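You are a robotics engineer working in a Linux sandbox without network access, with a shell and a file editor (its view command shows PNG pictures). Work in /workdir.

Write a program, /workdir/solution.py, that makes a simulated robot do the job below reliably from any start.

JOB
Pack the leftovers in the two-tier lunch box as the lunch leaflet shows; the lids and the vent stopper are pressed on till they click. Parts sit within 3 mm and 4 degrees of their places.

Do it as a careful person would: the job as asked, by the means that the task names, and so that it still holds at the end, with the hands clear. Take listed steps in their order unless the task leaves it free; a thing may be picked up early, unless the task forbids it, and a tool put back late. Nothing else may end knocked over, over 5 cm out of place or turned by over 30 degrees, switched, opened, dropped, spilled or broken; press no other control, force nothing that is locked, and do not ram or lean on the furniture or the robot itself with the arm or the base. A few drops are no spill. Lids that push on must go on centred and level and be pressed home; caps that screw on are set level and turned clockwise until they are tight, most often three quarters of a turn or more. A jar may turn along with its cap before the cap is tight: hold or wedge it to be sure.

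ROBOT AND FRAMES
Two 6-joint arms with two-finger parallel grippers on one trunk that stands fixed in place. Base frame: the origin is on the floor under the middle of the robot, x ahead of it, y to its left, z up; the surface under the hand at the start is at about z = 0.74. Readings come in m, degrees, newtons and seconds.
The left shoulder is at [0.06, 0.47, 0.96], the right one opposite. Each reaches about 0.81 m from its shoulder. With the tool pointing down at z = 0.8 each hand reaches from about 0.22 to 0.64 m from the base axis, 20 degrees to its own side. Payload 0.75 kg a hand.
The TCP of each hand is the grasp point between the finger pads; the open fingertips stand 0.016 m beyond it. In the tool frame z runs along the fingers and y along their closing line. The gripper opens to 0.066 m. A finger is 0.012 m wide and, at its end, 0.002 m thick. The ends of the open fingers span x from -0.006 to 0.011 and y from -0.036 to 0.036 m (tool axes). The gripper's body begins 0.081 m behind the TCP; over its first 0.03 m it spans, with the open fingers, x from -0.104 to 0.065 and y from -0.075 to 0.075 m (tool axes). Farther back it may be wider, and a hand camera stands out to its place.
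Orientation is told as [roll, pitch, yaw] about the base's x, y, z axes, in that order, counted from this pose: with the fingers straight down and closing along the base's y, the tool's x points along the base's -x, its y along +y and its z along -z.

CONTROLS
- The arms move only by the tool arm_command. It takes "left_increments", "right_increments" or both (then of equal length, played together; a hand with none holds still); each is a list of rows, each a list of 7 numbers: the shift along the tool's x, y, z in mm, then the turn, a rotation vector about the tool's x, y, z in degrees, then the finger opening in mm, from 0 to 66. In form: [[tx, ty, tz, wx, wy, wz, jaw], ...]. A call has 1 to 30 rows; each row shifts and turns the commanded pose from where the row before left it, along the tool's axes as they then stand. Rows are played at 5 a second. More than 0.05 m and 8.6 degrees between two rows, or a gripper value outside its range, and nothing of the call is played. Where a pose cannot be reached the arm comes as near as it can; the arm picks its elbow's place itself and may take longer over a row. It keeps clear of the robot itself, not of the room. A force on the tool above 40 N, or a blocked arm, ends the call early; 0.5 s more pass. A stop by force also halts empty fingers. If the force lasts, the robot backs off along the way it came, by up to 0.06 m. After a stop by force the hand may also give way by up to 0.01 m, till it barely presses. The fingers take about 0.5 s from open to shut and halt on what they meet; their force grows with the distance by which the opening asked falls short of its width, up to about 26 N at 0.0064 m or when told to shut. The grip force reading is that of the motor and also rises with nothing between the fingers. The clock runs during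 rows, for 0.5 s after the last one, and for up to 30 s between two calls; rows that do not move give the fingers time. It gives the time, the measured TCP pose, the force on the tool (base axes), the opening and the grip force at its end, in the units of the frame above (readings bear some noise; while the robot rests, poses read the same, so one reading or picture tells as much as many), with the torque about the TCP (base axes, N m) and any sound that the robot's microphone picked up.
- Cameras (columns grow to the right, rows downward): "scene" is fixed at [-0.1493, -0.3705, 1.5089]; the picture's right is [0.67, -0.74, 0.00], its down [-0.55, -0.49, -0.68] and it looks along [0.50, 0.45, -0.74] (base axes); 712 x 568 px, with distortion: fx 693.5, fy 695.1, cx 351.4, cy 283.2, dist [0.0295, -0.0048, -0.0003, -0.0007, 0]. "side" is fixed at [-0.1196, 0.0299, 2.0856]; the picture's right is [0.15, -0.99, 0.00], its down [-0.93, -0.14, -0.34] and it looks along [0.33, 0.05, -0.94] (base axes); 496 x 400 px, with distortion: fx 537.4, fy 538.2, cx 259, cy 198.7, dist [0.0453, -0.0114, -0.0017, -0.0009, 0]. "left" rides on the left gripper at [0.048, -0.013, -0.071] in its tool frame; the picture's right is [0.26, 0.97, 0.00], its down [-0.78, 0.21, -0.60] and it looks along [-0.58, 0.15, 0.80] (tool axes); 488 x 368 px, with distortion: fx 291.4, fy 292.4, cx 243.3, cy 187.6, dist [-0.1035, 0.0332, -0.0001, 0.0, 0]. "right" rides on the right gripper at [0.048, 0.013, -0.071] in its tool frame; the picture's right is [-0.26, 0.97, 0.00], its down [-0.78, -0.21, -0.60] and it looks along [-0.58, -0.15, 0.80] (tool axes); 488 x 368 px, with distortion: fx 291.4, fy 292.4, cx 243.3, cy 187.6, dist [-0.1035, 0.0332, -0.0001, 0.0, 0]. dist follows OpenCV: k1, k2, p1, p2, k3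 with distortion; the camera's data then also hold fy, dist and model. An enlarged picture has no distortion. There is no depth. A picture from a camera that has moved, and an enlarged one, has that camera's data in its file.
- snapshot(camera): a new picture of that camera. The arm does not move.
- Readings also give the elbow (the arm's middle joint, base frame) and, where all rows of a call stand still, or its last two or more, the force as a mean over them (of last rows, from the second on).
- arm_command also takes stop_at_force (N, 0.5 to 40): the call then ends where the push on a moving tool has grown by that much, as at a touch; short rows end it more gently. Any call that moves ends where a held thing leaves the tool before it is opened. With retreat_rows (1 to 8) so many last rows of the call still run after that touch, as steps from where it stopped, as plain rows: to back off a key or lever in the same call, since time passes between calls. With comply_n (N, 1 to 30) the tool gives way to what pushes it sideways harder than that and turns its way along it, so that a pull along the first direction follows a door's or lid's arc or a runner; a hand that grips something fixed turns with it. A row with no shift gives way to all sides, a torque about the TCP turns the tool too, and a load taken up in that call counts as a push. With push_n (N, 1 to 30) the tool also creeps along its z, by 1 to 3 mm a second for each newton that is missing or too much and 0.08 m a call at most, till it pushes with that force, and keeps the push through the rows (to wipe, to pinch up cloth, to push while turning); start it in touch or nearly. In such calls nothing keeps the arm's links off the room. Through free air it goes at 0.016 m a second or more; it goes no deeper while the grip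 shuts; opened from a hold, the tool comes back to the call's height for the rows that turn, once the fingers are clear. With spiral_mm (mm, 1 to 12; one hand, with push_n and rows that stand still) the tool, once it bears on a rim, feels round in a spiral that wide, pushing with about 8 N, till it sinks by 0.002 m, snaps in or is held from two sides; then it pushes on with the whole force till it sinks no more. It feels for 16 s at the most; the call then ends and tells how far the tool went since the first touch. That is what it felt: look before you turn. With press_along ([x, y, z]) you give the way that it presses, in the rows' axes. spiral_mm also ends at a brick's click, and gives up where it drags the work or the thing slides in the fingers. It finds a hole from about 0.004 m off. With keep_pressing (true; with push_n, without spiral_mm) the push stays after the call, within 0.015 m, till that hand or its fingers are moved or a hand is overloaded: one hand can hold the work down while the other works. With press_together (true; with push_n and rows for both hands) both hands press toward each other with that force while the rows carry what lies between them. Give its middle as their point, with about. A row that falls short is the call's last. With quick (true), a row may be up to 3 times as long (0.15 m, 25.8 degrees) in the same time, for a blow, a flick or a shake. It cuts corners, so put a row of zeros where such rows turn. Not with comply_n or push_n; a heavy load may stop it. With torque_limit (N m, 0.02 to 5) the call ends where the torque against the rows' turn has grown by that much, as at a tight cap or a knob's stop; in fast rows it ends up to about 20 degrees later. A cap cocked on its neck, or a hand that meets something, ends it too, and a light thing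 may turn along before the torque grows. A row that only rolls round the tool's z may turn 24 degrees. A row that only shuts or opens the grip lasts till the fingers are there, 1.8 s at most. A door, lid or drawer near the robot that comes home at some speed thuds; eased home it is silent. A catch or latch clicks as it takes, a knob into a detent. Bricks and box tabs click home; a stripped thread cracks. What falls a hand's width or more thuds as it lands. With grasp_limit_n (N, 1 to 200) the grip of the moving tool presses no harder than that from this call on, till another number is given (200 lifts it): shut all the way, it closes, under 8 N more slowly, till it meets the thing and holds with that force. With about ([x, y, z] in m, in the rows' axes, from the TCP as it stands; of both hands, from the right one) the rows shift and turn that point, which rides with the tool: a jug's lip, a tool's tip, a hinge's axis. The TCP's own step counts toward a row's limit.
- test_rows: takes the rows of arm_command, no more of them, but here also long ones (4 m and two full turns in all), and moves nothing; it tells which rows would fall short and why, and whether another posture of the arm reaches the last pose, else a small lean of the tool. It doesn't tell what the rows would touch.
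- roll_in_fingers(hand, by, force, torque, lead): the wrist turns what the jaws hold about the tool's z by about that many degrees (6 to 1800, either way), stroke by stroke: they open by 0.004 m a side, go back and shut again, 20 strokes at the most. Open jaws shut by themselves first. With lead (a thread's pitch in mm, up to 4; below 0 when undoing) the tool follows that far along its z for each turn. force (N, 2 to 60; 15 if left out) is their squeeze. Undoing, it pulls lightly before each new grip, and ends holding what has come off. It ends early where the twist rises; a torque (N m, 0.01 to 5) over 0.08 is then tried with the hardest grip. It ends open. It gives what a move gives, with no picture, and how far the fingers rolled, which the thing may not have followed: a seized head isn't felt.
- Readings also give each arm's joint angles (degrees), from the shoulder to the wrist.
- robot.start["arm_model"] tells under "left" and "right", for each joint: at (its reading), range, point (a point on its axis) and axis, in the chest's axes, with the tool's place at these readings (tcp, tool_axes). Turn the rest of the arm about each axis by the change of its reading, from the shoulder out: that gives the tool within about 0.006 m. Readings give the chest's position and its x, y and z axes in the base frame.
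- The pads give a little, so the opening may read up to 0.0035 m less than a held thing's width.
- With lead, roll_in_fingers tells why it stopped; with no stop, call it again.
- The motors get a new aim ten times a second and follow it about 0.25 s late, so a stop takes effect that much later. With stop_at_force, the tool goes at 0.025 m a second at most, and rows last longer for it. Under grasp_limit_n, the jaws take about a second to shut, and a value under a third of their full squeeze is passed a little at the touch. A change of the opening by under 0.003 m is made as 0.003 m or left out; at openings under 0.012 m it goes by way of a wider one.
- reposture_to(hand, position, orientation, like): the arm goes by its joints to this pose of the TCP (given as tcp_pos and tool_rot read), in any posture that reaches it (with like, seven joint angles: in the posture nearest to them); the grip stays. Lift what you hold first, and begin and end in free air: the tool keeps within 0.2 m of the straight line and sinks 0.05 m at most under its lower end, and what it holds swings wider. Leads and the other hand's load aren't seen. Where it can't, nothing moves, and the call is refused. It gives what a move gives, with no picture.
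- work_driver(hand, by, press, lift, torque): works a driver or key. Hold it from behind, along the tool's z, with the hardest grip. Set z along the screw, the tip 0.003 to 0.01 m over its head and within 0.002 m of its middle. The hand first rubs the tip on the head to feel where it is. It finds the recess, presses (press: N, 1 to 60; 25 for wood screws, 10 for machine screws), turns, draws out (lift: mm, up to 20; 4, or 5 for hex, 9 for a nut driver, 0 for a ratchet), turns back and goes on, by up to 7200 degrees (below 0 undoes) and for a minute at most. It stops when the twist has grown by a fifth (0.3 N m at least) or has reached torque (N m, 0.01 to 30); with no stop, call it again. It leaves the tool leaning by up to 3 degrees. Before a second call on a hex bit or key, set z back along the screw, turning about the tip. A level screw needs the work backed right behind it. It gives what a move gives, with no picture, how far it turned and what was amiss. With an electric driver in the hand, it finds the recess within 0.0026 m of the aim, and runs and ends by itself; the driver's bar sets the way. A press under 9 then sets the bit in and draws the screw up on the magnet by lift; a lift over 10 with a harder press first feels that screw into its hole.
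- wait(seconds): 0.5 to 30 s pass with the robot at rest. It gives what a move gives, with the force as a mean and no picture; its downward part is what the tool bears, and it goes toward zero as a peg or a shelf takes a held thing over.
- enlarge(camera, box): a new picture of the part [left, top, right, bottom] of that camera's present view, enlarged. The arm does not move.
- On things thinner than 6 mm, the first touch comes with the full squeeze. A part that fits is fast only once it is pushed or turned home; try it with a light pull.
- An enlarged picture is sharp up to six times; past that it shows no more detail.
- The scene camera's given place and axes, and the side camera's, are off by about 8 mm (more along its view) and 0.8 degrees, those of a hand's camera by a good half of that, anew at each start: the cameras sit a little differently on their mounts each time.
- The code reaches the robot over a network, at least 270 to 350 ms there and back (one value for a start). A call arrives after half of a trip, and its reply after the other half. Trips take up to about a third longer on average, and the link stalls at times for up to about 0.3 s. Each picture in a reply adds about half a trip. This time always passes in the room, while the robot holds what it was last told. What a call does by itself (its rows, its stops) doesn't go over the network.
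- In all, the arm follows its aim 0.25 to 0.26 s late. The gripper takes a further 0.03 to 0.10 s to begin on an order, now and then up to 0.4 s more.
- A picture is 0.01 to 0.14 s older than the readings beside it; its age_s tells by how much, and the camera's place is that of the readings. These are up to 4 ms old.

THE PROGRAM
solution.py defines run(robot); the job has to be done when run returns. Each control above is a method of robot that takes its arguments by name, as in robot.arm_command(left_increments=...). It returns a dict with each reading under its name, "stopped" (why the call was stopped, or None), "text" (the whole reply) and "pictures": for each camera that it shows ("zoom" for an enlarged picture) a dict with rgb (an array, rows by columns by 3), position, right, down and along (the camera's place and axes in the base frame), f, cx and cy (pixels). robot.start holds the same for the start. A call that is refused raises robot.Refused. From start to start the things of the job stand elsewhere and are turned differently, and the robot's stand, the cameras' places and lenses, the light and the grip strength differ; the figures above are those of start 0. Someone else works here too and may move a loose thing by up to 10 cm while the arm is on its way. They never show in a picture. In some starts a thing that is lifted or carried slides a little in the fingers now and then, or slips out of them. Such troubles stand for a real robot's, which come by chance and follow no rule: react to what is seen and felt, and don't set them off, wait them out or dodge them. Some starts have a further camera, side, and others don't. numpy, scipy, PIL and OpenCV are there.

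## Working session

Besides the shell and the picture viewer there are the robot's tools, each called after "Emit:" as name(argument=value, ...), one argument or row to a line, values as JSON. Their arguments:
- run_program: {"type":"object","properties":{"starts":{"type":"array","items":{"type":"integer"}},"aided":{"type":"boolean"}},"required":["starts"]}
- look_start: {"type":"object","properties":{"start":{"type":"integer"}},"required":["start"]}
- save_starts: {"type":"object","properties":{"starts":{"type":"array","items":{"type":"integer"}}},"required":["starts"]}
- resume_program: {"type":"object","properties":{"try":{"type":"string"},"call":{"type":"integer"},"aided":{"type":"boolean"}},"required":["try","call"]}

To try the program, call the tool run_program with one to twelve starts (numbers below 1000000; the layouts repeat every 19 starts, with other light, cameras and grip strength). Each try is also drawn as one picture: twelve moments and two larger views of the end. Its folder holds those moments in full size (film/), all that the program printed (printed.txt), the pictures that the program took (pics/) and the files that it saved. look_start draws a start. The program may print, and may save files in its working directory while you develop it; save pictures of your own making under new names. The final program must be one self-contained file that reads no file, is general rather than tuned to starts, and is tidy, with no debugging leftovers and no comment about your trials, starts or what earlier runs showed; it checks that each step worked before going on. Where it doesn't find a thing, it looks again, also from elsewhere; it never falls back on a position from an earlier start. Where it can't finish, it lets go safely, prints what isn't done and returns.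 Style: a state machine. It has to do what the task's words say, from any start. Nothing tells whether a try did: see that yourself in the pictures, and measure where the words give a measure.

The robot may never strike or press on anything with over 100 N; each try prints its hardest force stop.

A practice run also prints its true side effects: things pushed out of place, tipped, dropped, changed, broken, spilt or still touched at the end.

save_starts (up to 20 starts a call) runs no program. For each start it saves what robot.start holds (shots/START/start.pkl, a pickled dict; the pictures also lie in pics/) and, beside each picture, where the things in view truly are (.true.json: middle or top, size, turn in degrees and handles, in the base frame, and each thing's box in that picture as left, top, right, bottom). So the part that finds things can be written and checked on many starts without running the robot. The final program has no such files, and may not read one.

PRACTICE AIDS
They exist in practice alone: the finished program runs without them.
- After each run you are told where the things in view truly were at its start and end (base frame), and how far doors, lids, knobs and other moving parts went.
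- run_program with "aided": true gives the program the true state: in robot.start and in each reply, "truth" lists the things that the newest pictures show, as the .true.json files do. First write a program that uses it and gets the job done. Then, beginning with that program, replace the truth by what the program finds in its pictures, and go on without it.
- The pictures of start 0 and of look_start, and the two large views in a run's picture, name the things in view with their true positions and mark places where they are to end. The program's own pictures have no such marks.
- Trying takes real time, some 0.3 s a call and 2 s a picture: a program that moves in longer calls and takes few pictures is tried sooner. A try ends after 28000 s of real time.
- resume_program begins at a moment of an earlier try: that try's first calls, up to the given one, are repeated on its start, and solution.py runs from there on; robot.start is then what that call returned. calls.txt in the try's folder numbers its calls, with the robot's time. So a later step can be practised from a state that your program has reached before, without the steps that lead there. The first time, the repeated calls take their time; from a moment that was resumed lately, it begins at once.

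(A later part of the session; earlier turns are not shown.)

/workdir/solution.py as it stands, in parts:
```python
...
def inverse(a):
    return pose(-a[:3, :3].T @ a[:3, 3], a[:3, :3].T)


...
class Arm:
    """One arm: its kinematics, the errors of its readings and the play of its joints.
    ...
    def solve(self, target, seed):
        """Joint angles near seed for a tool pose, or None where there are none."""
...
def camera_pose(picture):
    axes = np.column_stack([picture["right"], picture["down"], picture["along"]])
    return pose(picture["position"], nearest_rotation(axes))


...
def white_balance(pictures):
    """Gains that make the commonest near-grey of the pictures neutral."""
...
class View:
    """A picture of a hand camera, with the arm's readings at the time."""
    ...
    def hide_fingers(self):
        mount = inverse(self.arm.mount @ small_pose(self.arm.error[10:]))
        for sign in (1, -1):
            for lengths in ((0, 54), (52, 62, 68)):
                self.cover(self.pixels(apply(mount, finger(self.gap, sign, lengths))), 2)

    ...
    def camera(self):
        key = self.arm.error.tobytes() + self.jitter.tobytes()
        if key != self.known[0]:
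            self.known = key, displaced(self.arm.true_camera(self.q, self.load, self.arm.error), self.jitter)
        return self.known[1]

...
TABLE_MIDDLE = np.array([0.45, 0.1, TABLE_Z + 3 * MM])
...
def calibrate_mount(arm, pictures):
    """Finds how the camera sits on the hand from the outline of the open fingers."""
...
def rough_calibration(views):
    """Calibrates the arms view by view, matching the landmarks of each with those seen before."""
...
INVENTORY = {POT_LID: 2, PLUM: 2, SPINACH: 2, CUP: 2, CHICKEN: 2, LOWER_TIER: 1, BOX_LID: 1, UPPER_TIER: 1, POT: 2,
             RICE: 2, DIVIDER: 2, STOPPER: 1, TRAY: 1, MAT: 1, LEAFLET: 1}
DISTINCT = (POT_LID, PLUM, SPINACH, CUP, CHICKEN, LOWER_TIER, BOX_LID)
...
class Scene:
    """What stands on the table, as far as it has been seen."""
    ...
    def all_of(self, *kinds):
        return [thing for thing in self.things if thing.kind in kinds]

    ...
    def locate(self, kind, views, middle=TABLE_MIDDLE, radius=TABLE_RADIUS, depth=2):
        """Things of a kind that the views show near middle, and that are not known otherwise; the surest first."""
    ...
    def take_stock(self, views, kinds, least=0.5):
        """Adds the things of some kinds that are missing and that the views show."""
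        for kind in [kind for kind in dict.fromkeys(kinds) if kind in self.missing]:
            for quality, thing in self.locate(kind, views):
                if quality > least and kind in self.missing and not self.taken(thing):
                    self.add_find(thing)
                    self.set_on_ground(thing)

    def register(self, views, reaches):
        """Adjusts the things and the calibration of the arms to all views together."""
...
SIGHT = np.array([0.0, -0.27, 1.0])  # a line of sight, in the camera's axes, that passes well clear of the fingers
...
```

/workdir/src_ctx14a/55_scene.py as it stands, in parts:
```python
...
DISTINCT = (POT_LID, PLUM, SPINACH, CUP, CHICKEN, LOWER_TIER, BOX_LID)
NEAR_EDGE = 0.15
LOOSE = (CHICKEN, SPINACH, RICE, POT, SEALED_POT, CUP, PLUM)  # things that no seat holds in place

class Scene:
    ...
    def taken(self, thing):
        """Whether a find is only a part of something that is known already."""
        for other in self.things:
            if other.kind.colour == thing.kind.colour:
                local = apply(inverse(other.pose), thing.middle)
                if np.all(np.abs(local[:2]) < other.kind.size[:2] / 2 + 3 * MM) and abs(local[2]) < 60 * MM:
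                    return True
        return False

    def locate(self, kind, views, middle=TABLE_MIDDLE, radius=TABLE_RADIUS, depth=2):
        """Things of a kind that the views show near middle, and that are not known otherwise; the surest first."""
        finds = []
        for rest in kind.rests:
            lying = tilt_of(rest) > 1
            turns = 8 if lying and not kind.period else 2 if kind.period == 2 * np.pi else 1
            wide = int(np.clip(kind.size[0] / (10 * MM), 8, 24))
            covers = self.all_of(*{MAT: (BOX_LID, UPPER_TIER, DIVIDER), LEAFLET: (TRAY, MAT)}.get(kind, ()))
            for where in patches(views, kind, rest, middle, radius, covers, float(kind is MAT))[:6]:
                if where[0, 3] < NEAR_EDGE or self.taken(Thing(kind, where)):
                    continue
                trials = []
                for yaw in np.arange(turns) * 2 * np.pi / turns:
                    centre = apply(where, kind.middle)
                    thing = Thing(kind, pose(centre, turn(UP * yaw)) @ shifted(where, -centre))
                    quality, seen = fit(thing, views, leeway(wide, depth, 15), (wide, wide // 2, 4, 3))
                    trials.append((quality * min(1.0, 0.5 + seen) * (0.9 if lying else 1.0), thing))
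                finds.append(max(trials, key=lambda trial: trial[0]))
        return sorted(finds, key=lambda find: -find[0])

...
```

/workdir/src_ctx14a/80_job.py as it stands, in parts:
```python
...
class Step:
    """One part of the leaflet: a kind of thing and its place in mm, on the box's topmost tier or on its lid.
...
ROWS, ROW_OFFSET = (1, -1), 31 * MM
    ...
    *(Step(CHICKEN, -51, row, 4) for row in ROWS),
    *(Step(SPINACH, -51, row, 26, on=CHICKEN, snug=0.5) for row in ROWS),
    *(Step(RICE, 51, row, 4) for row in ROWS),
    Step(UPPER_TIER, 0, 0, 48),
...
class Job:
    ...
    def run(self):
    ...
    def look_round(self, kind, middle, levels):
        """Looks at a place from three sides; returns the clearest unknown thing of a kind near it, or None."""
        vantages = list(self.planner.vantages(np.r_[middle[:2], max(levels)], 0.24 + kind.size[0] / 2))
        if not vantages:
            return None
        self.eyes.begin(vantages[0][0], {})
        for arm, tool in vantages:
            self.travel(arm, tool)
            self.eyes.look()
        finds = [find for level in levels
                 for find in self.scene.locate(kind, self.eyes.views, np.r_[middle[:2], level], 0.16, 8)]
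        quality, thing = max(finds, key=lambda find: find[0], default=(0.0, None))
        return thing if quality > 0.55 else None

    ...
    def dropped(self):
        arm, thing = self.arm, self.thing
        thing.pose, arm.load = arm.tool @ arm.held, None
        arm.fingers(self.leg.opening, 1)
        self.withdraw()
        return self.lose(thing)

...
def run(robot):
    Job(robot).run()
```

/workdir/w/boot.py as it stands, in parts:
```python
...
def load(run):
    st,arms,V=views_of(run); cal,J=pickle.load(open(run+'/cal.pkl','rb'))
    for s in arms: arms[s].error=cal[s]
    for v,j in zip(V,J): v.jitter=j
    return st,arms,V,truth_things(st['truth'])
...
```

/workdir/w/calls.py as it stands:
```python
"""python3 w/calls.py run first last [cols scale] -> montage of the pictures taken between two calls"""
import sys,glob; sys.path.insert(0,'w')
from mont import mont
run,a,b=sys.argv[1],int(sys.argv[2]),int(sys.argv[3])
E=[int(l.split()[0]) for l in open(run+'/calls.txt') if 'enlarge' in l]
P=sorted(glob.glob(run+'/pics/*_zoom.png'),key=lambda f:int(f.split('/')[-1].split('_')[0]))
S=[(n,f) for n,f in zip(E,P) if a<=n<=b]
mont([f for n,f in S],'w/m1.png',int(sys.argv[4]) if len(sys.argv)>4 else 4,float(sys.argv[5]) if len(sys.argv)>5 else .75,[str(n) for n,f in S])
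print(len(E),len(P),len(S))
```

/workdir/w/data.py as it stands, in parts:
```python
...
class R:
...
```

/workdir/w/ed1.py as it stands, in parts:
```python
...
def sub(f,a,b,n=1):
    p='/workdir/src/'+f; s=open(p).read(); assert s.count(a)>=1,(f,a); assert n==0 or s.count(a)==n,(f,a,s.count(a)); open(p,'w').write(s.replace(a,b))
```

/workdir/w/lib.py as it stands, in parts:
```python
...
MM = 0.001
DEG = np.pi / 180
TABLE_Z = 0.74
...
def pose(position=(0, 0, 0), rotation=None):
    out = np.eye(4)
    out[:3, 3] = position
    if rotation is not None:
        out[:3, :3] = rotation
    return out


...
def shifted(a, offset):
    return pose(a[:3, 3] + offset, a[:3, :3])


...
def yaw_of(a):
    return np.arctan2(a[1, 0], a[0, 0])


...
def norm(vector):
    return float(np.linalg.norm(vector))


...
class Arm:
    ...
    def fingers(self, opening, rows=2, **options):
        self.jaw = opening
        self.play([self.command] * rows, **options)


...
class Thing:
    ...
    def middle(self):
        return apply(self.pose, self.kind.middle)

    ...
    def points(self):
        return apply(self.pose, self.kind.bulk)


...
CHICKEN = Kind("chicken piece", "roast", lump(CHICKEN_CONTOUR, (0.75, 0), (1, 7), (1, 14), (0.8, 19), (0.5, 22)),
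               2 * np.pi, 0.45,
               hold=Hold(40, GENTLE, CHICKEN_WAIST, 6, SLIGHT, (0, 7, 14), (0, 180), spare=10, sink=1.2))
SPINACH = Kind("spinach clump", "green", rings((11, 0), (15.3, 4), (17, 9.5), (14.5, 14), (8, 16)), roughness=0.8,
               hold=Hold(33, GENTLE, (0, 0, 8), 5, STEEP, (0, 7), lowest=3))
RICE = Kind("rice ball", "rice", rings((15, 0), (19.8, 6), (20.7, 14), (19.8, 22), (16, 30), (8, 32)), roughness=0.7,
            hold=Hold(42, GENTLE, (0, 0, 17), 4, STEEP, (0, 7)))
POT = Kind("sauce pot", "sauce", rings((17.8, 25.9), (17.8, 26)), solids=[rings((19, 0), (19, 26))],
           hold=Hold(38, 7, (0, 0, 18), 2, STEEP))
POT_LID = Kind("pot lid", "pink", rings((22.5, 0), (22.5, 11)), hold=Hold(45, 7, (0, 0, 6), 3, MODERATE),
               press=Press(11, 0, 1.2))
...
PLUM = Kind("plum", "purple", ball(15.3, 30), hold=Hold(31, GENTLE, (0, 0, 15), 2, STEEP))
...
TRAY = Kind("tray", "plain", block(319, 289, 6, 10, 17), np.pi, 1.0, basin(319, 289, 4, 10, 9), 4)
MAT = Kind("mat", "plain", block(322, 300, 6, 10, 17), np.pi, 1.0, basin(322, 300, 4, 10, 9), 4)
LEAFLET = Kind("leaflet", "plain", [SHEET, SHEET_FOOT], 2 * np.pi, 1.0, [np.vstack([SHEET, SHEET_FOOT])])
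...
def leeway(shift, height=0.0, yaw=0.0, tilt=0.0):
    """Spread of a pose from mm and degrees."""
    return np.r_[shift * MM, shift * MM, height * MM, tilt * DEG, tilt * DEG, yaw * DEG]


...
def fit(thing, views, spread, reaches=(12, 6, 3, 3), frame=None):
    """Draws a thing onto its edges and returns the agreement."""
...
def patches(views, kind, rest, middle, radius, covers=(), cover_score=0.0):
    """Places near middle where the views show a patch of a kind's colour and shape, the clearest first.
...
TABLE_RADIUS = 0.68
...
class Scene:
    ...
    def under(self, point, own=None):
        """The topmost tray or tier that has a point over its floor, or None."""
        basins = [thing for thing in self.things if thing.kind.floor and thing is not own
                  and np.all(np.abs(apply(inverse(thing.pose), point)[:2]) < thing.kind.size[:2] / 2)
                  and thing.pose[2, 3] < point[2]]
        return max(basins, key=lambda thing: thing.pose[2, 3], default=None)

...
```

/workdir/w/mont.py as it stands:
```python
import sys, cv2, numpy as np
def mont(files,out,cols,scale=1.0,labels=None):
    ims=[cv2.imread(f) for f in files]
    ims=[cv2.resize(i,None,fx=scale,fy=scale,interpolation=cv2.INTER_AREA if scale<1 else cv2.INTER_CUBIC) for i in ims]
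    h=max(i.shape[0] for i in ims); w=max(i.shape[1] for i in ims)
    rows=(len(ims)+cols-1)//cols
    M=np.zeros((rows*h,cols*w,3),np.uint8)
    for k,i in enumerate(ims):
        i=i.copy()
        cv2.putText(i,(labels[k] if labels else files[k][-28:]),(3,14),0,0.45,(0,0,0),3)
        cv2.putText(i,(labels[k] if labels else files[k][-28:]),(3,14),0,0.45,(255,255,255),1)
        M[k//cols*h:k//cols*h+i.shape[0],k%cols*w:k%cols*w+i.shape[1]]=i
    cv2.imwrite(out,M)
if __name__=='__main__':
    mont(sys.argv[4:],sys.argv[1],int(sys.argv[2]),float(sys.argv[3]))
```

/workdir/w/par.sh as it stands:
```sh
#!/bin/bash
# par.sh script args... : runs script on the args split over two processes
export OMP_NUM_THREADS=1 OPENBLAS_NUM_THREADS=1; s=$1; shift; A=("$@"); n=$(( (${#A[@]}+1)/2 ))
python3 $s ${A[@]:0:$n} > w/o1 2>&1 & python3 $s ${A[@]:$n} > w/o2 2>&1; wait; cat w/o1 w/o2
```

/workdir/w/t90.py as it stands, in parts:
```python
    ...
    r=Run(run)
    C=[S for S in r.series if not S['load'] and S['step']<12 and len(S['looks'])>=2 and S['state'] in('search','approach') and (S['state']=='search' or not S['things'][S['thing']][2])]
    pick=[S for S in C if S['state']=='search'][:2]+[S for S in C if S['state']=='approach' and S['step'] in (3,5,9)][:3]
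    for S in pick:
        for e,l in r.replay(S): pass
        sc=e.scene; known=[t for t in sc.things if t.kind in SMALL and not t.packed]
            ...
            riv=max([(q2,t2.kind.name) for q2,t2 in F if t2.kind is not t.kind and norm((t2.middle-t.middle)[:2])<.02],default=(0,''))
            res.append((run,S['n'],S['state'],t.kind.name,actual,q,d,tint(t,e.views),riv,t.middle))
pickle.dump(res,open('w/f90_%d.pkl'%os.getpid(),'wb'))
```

```bash
cd /workdir/w && cat > ed2.py <<'EOF'
from ed1 import sub
sub('55_scene.py',"""NEAR_EDGE = 0.15
""","""LOOKALIKES = {RICE: (POT, SPINACH), PLUM: (POT_LID,)}  # what may pass for a kind of thing when it glares or is in shade
NEAR_EDGE = 0.15
""")
sub('55_scene.py',"""            if other.kind.colour == thing.kind.colour:
""","""            if other.kind.colour == thing.kind.colour or other.kind in LOOKALIKES.get(thing.kind, ()):
""")
sub('55_scene.py',"""                finds.append(max(trials, key=lambda trial: trial[0]))
""","""                quality, thing = max(trials, key=lambda trial: trial[0])
                rivals = (Thing(other, thing.pose) for other in LOOKALIKES.get(kind, ()))
                if all(fit(rival, views, leeway(8, 8), (8, 4, 3))[0] < 0.55 for rival in rivals):
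                    finds.append((quality, thing))
""")
sub('80_job.py',"""        thing.pose, arm.load = arm.tool @ arm.held, None
        arm.fingers(self.leg.opening, 1)
""","""        back = (self.origin - arm.tool @ arm.held)[:3, 3]  # the hand has gone on for a moment since the thing fell
        thing.pose, arm.load = shifted(arm.tool @ arm.held, back * 50 * MM / max(norm(back), 0.1)), None
        arm.fingers(self.leg.opening, 1)
""")
sub('80_job.py',"""    *(Step(SPINACH, -51, row, 26, on=CHICKEN, snug=0.5) for row in ROWS),
""","""    *(Step(SPINACH, -51.6, row, 26, on=CHICKEN, snug=0.5) for row in ROWS),  # the chicken slopes toward the divider
""")
EOF
python3 ed2.py && cd .. && sed -n '/def nominal_goal/,/def destination/p' src/80_job.py
```

```text
    def nominal_goal(self, step):
        proud = step.kind.press.proud if step.kind.press and not self.clicked else 0.0
        return self.box.pose @ flat_pose(step.x, step.row * self.far_row * ROW_OFFSET, step.z + proud, step.yaw)

    def base(self, step):
        """The packed thing that a step's part sits on, or None."""
        return min((thing for thing in self.scene.packed() if thing.kind is step.on),
                   key=lambda thing: norm((thing.pose - self.nominal_goal(step))[:2, 3]), default=None)

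    def goal(self, step=None):
        step = step or self.step
        goal, base = self.nominal_goal(step), self.base(step)
        return shifted(goal, step.snug * (base.pose - goal)[:3, 3] * (1, 1, 0)) if base else goal

    def destination(self):
```

```bash
cd /workdir && sed -i 's/Step(SPINACH, -51.6, row/Step(SPINACH, -52, row/' src/80_job.py && ./build.sh && awk 'length>120' solution.py; cat > w/clean.py <<'EOF'
"""Replay helpers for clean runs (needs shots/START/start.pkl)."""
from data import *
class Clean:
    def __init__(s,run):
        s.run=run; n=run.split('start')[1]; r=R(); r.start=pickle.load(open('shots/%s/start.pkl'%n,'rb')); s.robot=r
        s.arms={k:Arm(r,k) for k in('right','left')}
        E=[int(l.split()[0]) for l in open(run+'/calls.txt') if 'enlarge' in l]
        s.files=dict(zip(E,sorted(glob.glob(run+'/pics/*_zoom.png'),key=lambda f:int(f.split('/')[-1].split('_')[0]))))
    def pic(s,n):
        f=s.files[n]; j=json.load(open(f[:-3]+'json')); j['rgb']=cv2.imread(f)[:,:,::-1].copy(); return j
    def seat(s,side,n):
        a=s.arms[side]; t=camera_pose(s.pic(n))@inverse(a.mount)
        for roll in (0,1,-1,2,-2,3,-3):
            for pan in (0,-.8,.8):
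                q=a.solve(t,a.zero*0+np.radians(s.robot.start[side+'_joint angles'])[a.JOINTS]+(pan,0,0,0,0,roll))
                if q is not None and np.all((q>a.limits[:,0])&(q<a.limits[:,1])): a.q=q; return a
        raise Exception('no posture')
    def survey(s):
        N=list(s.files)[:15]; views=[]; sc=s.scene=Scene()
        for side,ns in (('right',N[:7]),('left',N[7:])):
            P=[s.pic(n) for n in ns]; views+=[View(s.seat(side,n),p,sc.things) for n,p in zip(ns,P)]
            a=s.arms[side]; a.balance=white_balance(P); calibrate_mount(a,P)
        for v in views: v.hide_fingers()
        rough_calibration(views); sc.take_stock(views,DISTINCT,.3); sc.register(views,(20,12,8,4)); sc.take_stock(views,INVENTORY); sc.register(views,(5,3,3))
        for a in s.arms.values(): a.surveyed=a.error
        return sc
EOF
cat > w/t97.py <<'EOF'
from clean import *
c=Clean('runs/036_start1043'); sc=c.survey(); print('missing',[k.name for k in sc.missing])
for t in sc.all_of(RICE,POT): print(t.kind.name,t.middle*1e3)
sc.things[:]=[t for t in sc.things if t.kind not in (RICE,CHICKEN,SPINACH)]
for hide in (0,1):
  if hide: sc.things[:]=[t for t in sc.things if t.kind is not POT]
  for ns in ((629,631,633),(645,647,649),(671,673,675),(678,680,682)):
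    a=c.arms['right']; a.error=a.surveyed; V=[View(c.seat('right',n),c.pic(n),sc.things) for n in ns]
    for v in V: v.hide_fingers()
    v=V[0]; ray=v.camera[:3,:3]@SIGHT; mid=v.camera[:3,3]+ray*(TABLE_MIDDLE[2]-v.camera[2,3])/ray[2]
    print(ns,mid*1e3,[('%.2f'%q,np.round(t.middle*1e3).tolist()) for q,t in sc.locate(RICE,V,mid,.16,8)[:3]])
EOF
python3 w/t97.py
```

```text
missing []
sauce pot [ 385.85 -108.62  758.16]
sauce pot [385.86 -40.71 758.32]
rice ball [ 307.1  -244.88  759.71]
rice ball [ 307.34 -174.37  759.63]
(629, 631, 633) [ 295.24 -137.23  743.  ] [('0.98', [309.0, -240.0, 758.0]), ('0.55', [209.0, -267.0, 744.0]), ('0.37', [216.0, -28.0, 754.0])]
(645, 647, 649) [377.38 -45.5  743.  ] [('0.62', [417.0, 68.0, 762.0]), ('0.56', [487.0, -16.0, 746.0]), ('0.12', [496.0, -71.0, 759.0])]
(671, 673, 675) [379.62 -42.05 743.  ] [('0.74', [417.0, 69.0, 760.0]), ('0.68', [491.0, -16.0, 742.0])]
(678, 680, 682) [382.  -46.7 743. ] [('0.75', [417.0, 69.0, 760.0]), ('0.70', [492.0, -15.0, 740.0]), ('0.13', [496.0, -74.0, 758.0])]
(629, 631, 633) [ 295.24 -137.23  743.  ] [('0.98', [309.0, -240.0, 758.0]), ('0.55', [209.0, -267.0, 744.0]), ('0.37', [216.0, -28.0, 754.0])]
(645, 647, 649) [377.38 -45.5  743.  ] [('0.62', [417.0, 68.0, 762.0]), ('0.56', [487.0, -16.0, 746.0]), ('0.12', [496.0, -71.0, 759.0])]
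(671, 673, 675) [379.62 -42.05 743.  ] [('0.74', [417.0, 69.0, 760.0]), ('0.68', [491.0, -16.0, 742.0])]
(678, 680, 682) [382.  -46.7 743. ] [('0.75', [417.0, 69.0, 760.0]), ('0.70', [492.0, -15.0, 740.0]), ('0.13', [496.0, -74.0, 758.0])]
```

```bash
cd /workdir && sed 's/^c=Clean/LOOKALIKES.clear(); c=Clean/' w/t97.py > w/t98.py && python3 w/t98.py | sed -n 6,7p; rm -f w/f90_*; python3 - <<'EOF'
s=open('w/t90.py').read()
s=s.replace("riv,t.middle))","riv,t.middle,t.points[:,2].min()-TABLE_Z,sc.under(t.middle) and sc.under(t.middle).kind.name,len(e.views)))").replace("[:3]\n    for S in pick","[:1]\n    for S in pick").replace("if S['state']=='search'][:2]","if S['state']=='search'][:4]").replace("S['step']<12 and","(S['step']<12 or S['state']=='search') and")
open('w/t99.py','w').write(s)
EOF
time timeout 550 w/par.sh w/t99.py runs/035_* runs/030_* runs/028_* runs/029_* runs/025_* runs/023_* 2>&1 | tail -3; python3 - <<'EOF'
import pickle,glob,numpy as np,collections
res=[x for f in glob.glob('w/f90_*.pkl') for x in pickle.load(open(f,'rb'))]
G=collections.defaultdict(list)
for x in res:
    if x[11] not in ('lower tier','upper tier') and x[2]=='search': G[x[3],x[4]].append(x)
for k in sorted(G):
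    g=G[k]; q=np.array([x[5] for x in g]); t=np.array([np.mean(x[7]) if x[7] else 0 for x in g]); m=np.array([x[10]*1e3 for x in g])
    f=lambda a,p='%.2f ':(p*5)%tuple(np.percentile(a,[0,5,50,95,100]))
    print('%-14s is %-14s n%4d  q %s| tint %s| foot %s'%(*k,len(g),f(q),f(t),f(m,'%5.1f ')))
EOF
```

```text
(629, 631, 633) [ 295.24 -137.23  743.  ] [('1.00', [381.0, -45.0, 767.0]), ('0.98', [309.0, -240.0, 758.0]), ('0.80', [385.0, -109.0, 760.0])]
(645, 647, 649) [377.38 -45.5  743.  ] [('0.83', [386.0, -40.0, 763.0]), ('0.62', [417.0, 68.0, 762.0]), ('0.56', [487.0, -16.0, 746.0])]
    s.run=run; s.start,s.log=pickle.load(open(run+'/log.pkl','rb')); s.series=pickle.load(open(run+'/series.pkl','rb'))
                                         ~~~~^^^^^^^^^^^^^^^^^^^^^
FileNotFoundError: [Errno 2] No such file or directory: 'runs/025_start23/log.pkl'
chicken piece  is chicken piece  n   2  q 0.99 0.99 1.00 1.00 1.00 | tint 0.69 0.70 0.70 0.71 0.71 | foot   3.6   3.6   3.8   3.9   3.9 
chicken piece  is none           n   6  q 0.79 0.84 0.99 1.00 1.00 | tint 0.48 0.51 0.66 0.71 0.71 | foot  -1.5  -0.5   2.9   3.5   3.6 
fluted cup     is fluted cup     n   1  q 0.94 0.94 0.94 0.94 0.94 | tint 0.96 0.96 0.96 0.96 0.96 | foot   3.5   3.5   3.5   3.5   3.5 
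pot lid        is none           n   1  q 1.00 1.00 1.00 1.00 1.00 | tint 1.00 1.00 1.00 1.00 1.00 | foot   4.3   4.3   4.3   4.3   4.3 
pot lid        is pot lid        n   3  q 0.98 0.98 1.00 1.00 1.00 | tint 0.99 0.99 0.99 1.00 1.00 | foot   4.8   4.8   5.1   5.1   5.1 
rice ball      is none           n   5  q 0.50 0.50 0.90 0.98 0.99 | tint 0.45 0.45 0.96 1.00 1.00 | foot   0.6   1.4   5.0  11.3  12.8 
rice ball      is rice ball      n   8  q 0.78 0.81 0.96 1.00 1.00 | tint 0.79 0.83 0.95 1.00 1.00 | foot   1.7   2.1   3.9   4.5   4.6 
sauce pot      is sauce pot      n  14  q 0.88 0.94 1.00 1.00 1.00 | tint 0.99 1.00 1.00 1.00 1.00 | foot   2.4   3.4   5.0   5.6   5.6 
spinach clump  is none           n   2  q 0.68 0.69 0.82 0.94 0.96 | tint 0.25 0.28 0.55 0.81 0.84 | foot  -8.1  -7.6  -2.9   1.8   2.3 
spinach clump  is spinach clump  n  10  q 0.99 0.99 1.00 1.00 1.00 | tint 0.79 0.80 0.84 0.91 0.94 | foot   1.9   2.3   3.5   4.4   4.4 
vent stopper   is none           n  32  q 0.50 0.61 0.70 1.00 1.00 | tint 0.31 0.83 0.99 1.00 1.00 | foot  -3.0  -2.0   4.0   7.6   9.1 
vent stopper   is vent stopper   n   4  q 0.64 0.66 0.87 0.99 1.00 | tint 0.93 0.94 0.97 0.98 0.98 | foot   3.9   4.0   5.2   6.6   6.7 
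real	1m14.574s
user	1m46.073s
sys	0m0.908s
```

```bash
cd /workdir/w && cat > ed2.py <<'EOF'
from ed1 import sub
sub('80_job.py',"""        finds = [find for level in levels
                 for find in self.scene.locate(kind, self.eyes.views, np.r_[middle[:2], level], 0.16, 8)]
""","""        finds = [(quality, thing) for level in levels
                 for quality, thing in self.scene.locate(kind, self.eyes.views, np.r_[middle[:2], level], 0.16, 8)
                 if thing.points[:, 2].min() > TABLE_Z - 7 * MM]
""")
EOF
python3 ed2.py && cd .. && ./build.sh && cat > w/t100.py <<'EOF'
from clean import *
for run in sys.argv[1:]:
    n=run.split('start')[1]
    if not os.path.exists('shots/%s/start.pkl'%n):
        os.makedirs('shots/'+n,exist_ok=True); st=pickle.load(open(run+'/log.pkl','rb'))[0]; pickle.dump(st,open('shots/%s/start.pkl'%n,'wb'))
    c=Clean(run); sc=c.survey()
    tr=[u for f in glob.glob(run+'/log.pkl') for u in pickle.load(open(f,'rb'))[0].get('truth') or [] if KN.get(u['name']) in (RICE,PLUM)]
    print(run,'missing',[k.name for k in sc.missing],['%.0f'%(1e3*min(norm(t.middle-u['centre']) for t in sc.all_of(KN[u['name']]))) for u in tr])
EOF
head -3 runs/035_start1010/calls.txt; time timeout 550 w/par.sh w/t100.py runs/035_* runs/030_start{20,21,22,28,1003,1006,1007,1009} runs/036_start{1036,1040} 2>&1 | tail -20
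```

```text
1 1.9 s reposture_to
2 3.8 s reposture_to
3 6.9 s arm_command
runs/035_start1010 missing ['leaflet'] ['70', '2', '1', '2']
runs/035_start1012 missing [] ['7', '8', '9', '8']
runs/035_start1016 missing [] ['5', '7', '7', '9']
runs/035_start1029 missing [] ['2', '2', '1', '2']
runs/035_start1031 missing [] ['9', '9', '10', '9']
runs/035_start1035 missing [] ['5', '7', '6', '7']
runs/030_start20 missing [] ['1', '1', '1', '2']
runs/030_start21 missing [] ['5', '5', '6', '5']
runs/030_start22 missing [] ['3', '3', '3', '3']
runs/030_start28 missing [] ['5', '7', '7', '8']
runs/030_start1003 missing [] ['3', '3', '3', '3']
runs/030_start1006 missing [] ['2', '2', '2', '3']
runs/030_start1007 missing [] ['2', '2', '2', '3']
runs/030_start1009 missing [] ['5', '4', '5', '5']
runs/036_start1036 missing [] []
runs/036_start1040 missing [] []
real	5m7.661s
user	9m57.885s
sys	0m4.639s
```

```bash
cd /workdir; head -3 runs/035_start1010/dev.txt; grep enlarge runs/035_start1010/calls.txt | head -17 | tr '\n' ';'; cat > w/t101.py <<'EOF'
from clean import *
sv=pickle.load(open('runs/035_start1010/saves.pkl','rb'))[0]
for p in sv['things']:
    if p[0] in('rice ball','leaflet','tray'): print('run',p[0],p[1][:3,3]*1e3)
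print(sv['missing'])
EOF
python3 w/t101.py
```

```text
> survey divider call 0 t=0
  missing []
> claim_box divider call 36 t=183
4 7.2 s enlarge;6 10.4 s enlarge;8 15.2 s enlarge;10 19.3 s enlarge;12 25.1 s enlarge;15 36.5 s enlarge;18 45.3 s enlarge;21 52.6 s enlarge;23 56.0 s enlarge;25 59.4 s enlarge;27 63.7 s enlarge;29 70.5 s enlarge;31 77.5 s enlarge;33 82.5 s enlarge;35 89.0 s enlarge;39 126.5 s enlarge;41 129.8 s enlarge;run rice ball [ 357.27 -241.14  744.06]
run rice ball [ 357.19 -170.39  743.8 ]
run tray [ 399.48 -138.41  741.74]
run leaflet [592.48 202.82 740.  ]
[]
```

```bash
cd /workdir && cat > w/t101.py <<'EOF'
from clean import *
if sys.argv[1]=='0': LOOKALIKES.clear()
old=Scene.locate
def loc(s,kind,*a,**k):
    r=old(s,kind,*a,**k)
    if kind in (RICE,LEAFLET,POT,SPINACH): print(sys.argv[1],kind.name,[('%.2f'%q,np.round(t.middle*1e3).tolist()) for q,t in r])
    return r
Scene.locate=loc
c=Clean('runs/035_start1010'); sc=c.survey(); print('missing',[k.name for k in sc.missing],[np.round(t.middle*1e3) for t in sc.all_of(RICE)])
EOF
w/par.sh w/t101.py 0 1
```

```text
0 spinach clump [('1.00', [379.0, -88.0, 751.0]), ('1.00', [358.0, -37.0, 751.0])]
0 sauce pot [('0.95', [428.0, -21.0, 755.0]), ('0.95', [436.0, -105.0, 755.0]), ('0.58', [877.0, 171.0, 756.0]), ('0.58', [877.0, 171.0, 756.0]), ('0.54', [877.0, 171.0, 756.0]), ('0.49', [748.0, -490.0, 752.0])]
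0 rice ball [('0.87', [358.0, -242.0, 757.0]), ('0.78', [892.0, 420.0, 760.0]), ('0.77', [358.0, -171.0, 757.0]), ('0.35', [603.0, 142.0, 761.0]), ('0.35', [438.0, -546.0, 758.0]), ('0.32', [435.0, -556.0, 756.0])]
0 leaflet [('0.44', [585.0, 348.0, 874.0]), ('0.40', [814.0, -73.0, 874.0]), ('0.32', [203.0, 550.0, 873.0]), ('0.25', [362.0, 340.0, 877.0]), ('0.15', [879.0, 113.0, 874.0])]
missing ['leaflet'] [array([ 357., -242.,  760.]), array([895., 418., 760.])]
1 spinach clump [('1.00', [379.0, -88.0, 751.0]), ('1.00', [358.0, -37.0, 751.0])]
1 sauce pot [('0.95', [428.0, -21.0, 755.0]), ('0.95', [436.0, -105.0, 755.0]), ('0.58', [877.0, 171.0, 756.0]), ('0.58', [877.0, 171.0, 756.0]), ('0.54', [877.0, 171.0, 756.0]), ('0.49', [748.0, -490.0, 752.0])]
1 rice ball [('0.87', [358.0, -242.0, 757.0]), ('0.78', [892.0, 420.0, 760.0]), ('0.77', [358.0, -171.0, 757.0]), ('0.35', [603.0, 142.0, 761.0]), ('0.35', [438.0, -546.0, 758.0]), ('0.32', [435.0, -556.0, 756.0])]
1 leaflet [('0.44', [585.0, 348.0, 874.0]), ('0.40', [814.0, -73.0, 874.0]), ('0.32', [203.0, 550.0, 873.0]), ('0.25', [362.0, 340.0, 877.0]), ('0.15', [879.0, 113.0, 874.0])]
missing ['leaflet'] [array([ 357., -242.,  760.]), array([895., 418., 760.])]
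```

```bash
cd /workdir && cat > w/t102.py <<'EOF'
from clean import *
run='runs/035_start1010'
c=Clean(run); st,log=pickle.load(open(run+'/log.pkl','rb'))
print('start same',st['left_tcp_pos'],c.robot.start['left_tcp_pos'],st['pictures']['left'].get('position'),c.robot.start['pictures']['left']['position'])
N=list(c.files)[:15]
for i,n in enumerate(N):
    side='right' if i<7 else 'left'; a=c.seat(side,n); rep=[r for _,_,r,_ in log[:n] if side+'_tcp_pos' in r][-1]
    print(n,np.round(a.q/DEG-np.array(rep[side+'_joint angles'])[a.JOINTS],1),rep[side+'_finger_gap'],a.gap)
EOF
python3 w/t102.py; python3 w/calls.py runs/035_start1010 1 36 5 0.6
```

```text
start same [0.3281, 0.134, 1.059] [0.3281, 0.134, 1.059] [0.28 0.12 1.13] [0.28 0.12 1.13]
4 [-0.  -0.   0.  -0.  -0.  -0.1] 0.066 0.066
6 [0.  0.1 0.  0.  0.  0. ] 0.066 0.066
8 [-0.1 -0.  -0.2  0.1  0.  -0. ] 0.066 0.066
10 [-0.  -0.   0.  -0.  -0.  -0.1] 0.066 0.066
12 [ 0.   0.1 -0.1  0.1  0.2 -0. ] 0.066 0.066
15 [-0.   0.2 -0.4  0.2  0.4  0. ] 0.066 0.066
18 [-0.   0.  -0.  -0.   0.1  0.1] 0.066 0.066
21 [-0.1  0.1 -0.2  0.1  0.2  0. ] 0.066 0.066
23 [-0.1  0.2 -0.3  0.2  0.2 -0.1] 0.066 0.066
25 [-0.1  0.  -0.1  0.1  0.1 -0.1] 0.066 0.066
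27 [-0.  -0.   0.1  0.   0.1  0. ] 0.066 0.066
29 [ 0.   0.3 -0.5 -0.   0.4 -0. ] 0.066 0.066
31 [ 0.   0.  -0.1 -0.  -0.2  0. ] 0.066 0.066
33 [ 0.1  0.  -0.1 -0.1  0.1  0.2] 0.066 0.066
35 [-0.   0.1 -0.2 -0.   0.2 -0.1] 0.066 0.066
256 256 15
```

View /workdir/w/m1.png

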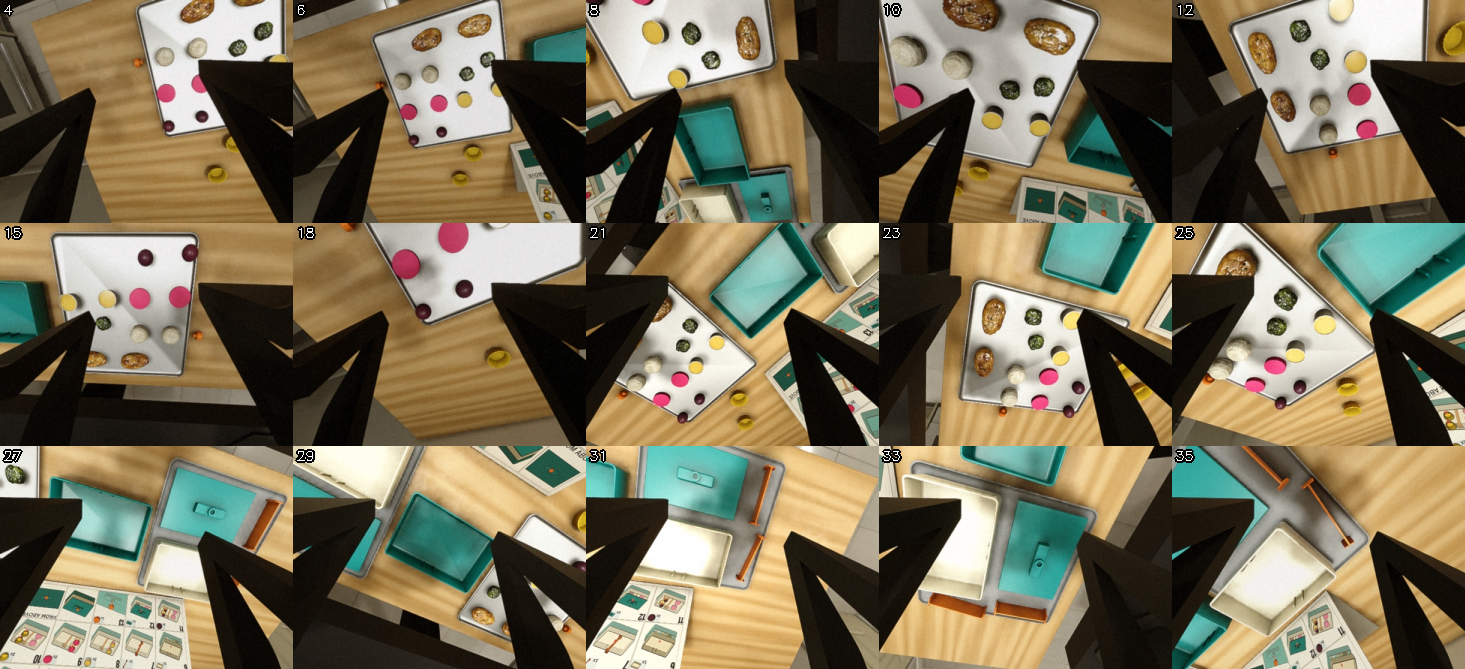

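```bash
cd /workdir && cat > w/t101.py <<'EOF'
from clean import *
import lib
old=Scene.locate; KEEP={}
def loc(s,kind,views,*a,**k):
    if kind is LEAFLET:
        print([(t.kind.name,np.round(t.pose[:3,3]*1e3).tolist(),round(yaw_of(t.pose)/DEG)) for t in s.all_of(TRAY,MAT)])
        for w in patches(views,kind,np.eye(4),TABLE_MIDDLE,TABLE_RADIUS,s.all_of(TRAY,MAT),0.0)[:6]:
            t=Thing(kind,w); r=fit(t,views,leeway(24,2,15),(24,12,4,3)); print('patch',np.round(w[:3,3]*1e3),round(yaw_of(w)/DEG),'->',np.round(t.pose[:3,3]*1e3),round(yaw_of(t.pose)/DEG),np.round(r,2))
        sv=pickle.load(open('runs/035_start1010/saves.pkl','rb'))[0]
        for p in sv['things']:
            if p[0] in('leaflet','tray','mat'): print('run',p[0],p[1][:3,3]*1e3,yaw_of(p[1])/DEG)
            if p[0]=='leaflet': t=Thing(kind,p[1]); print(fit(t,views,leeway(24,2,15),(24,12,4,3)),t.pose[:3,3]*1e3)
        sys.exit()
    return old(s,kind,views,*a,**k)
Scene.locate=loc
c=Clean('runs/035_start1010'); sc=c.survey()
EOF
python3 w/t101.py; grep -h "missing" runs/0[23]*/dev.txt | sort | uniq -c
```

```text
[('tray', [400.0, -139.0, 742.0], 0), ('mat', [746.0, 272.0, 742.0], 3)]
patch [380. 350. 743.] 0 -> [387. 338. 747.] 0 [0.21 1.67]
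patch [570. 350. 743.] -180 -> [577. 354. 738.] 180 [0.11 2.03]
patch [810. -80. 743.] 90 -> [814. -73. 743.] 93 [0.4  1.08]
patch [910. 120. 743.] -98 -> [921. 126. 744.] -102 [0.14 0.92]
patch [ 10. 550. 743.] 0 -> [  7. 550. 742.] 0 [0.84 0.4 ]
patch [200. 550. 743.] -180 -> [203. 550. 743.] -180 [0.52 0.12]
run tray [ 399.48 -138.41  741.74] -0.010376690130561365
run mat [399.93 407.1  741.63] -0.05383266014494458
run leaflet [592.48 202.82 740.  ] 2.5407683572534134
(np.float64(0.880184331797235), np.float64(1.4768624466213562)) [592.68 202.76 741.12]
     66   missing []
```

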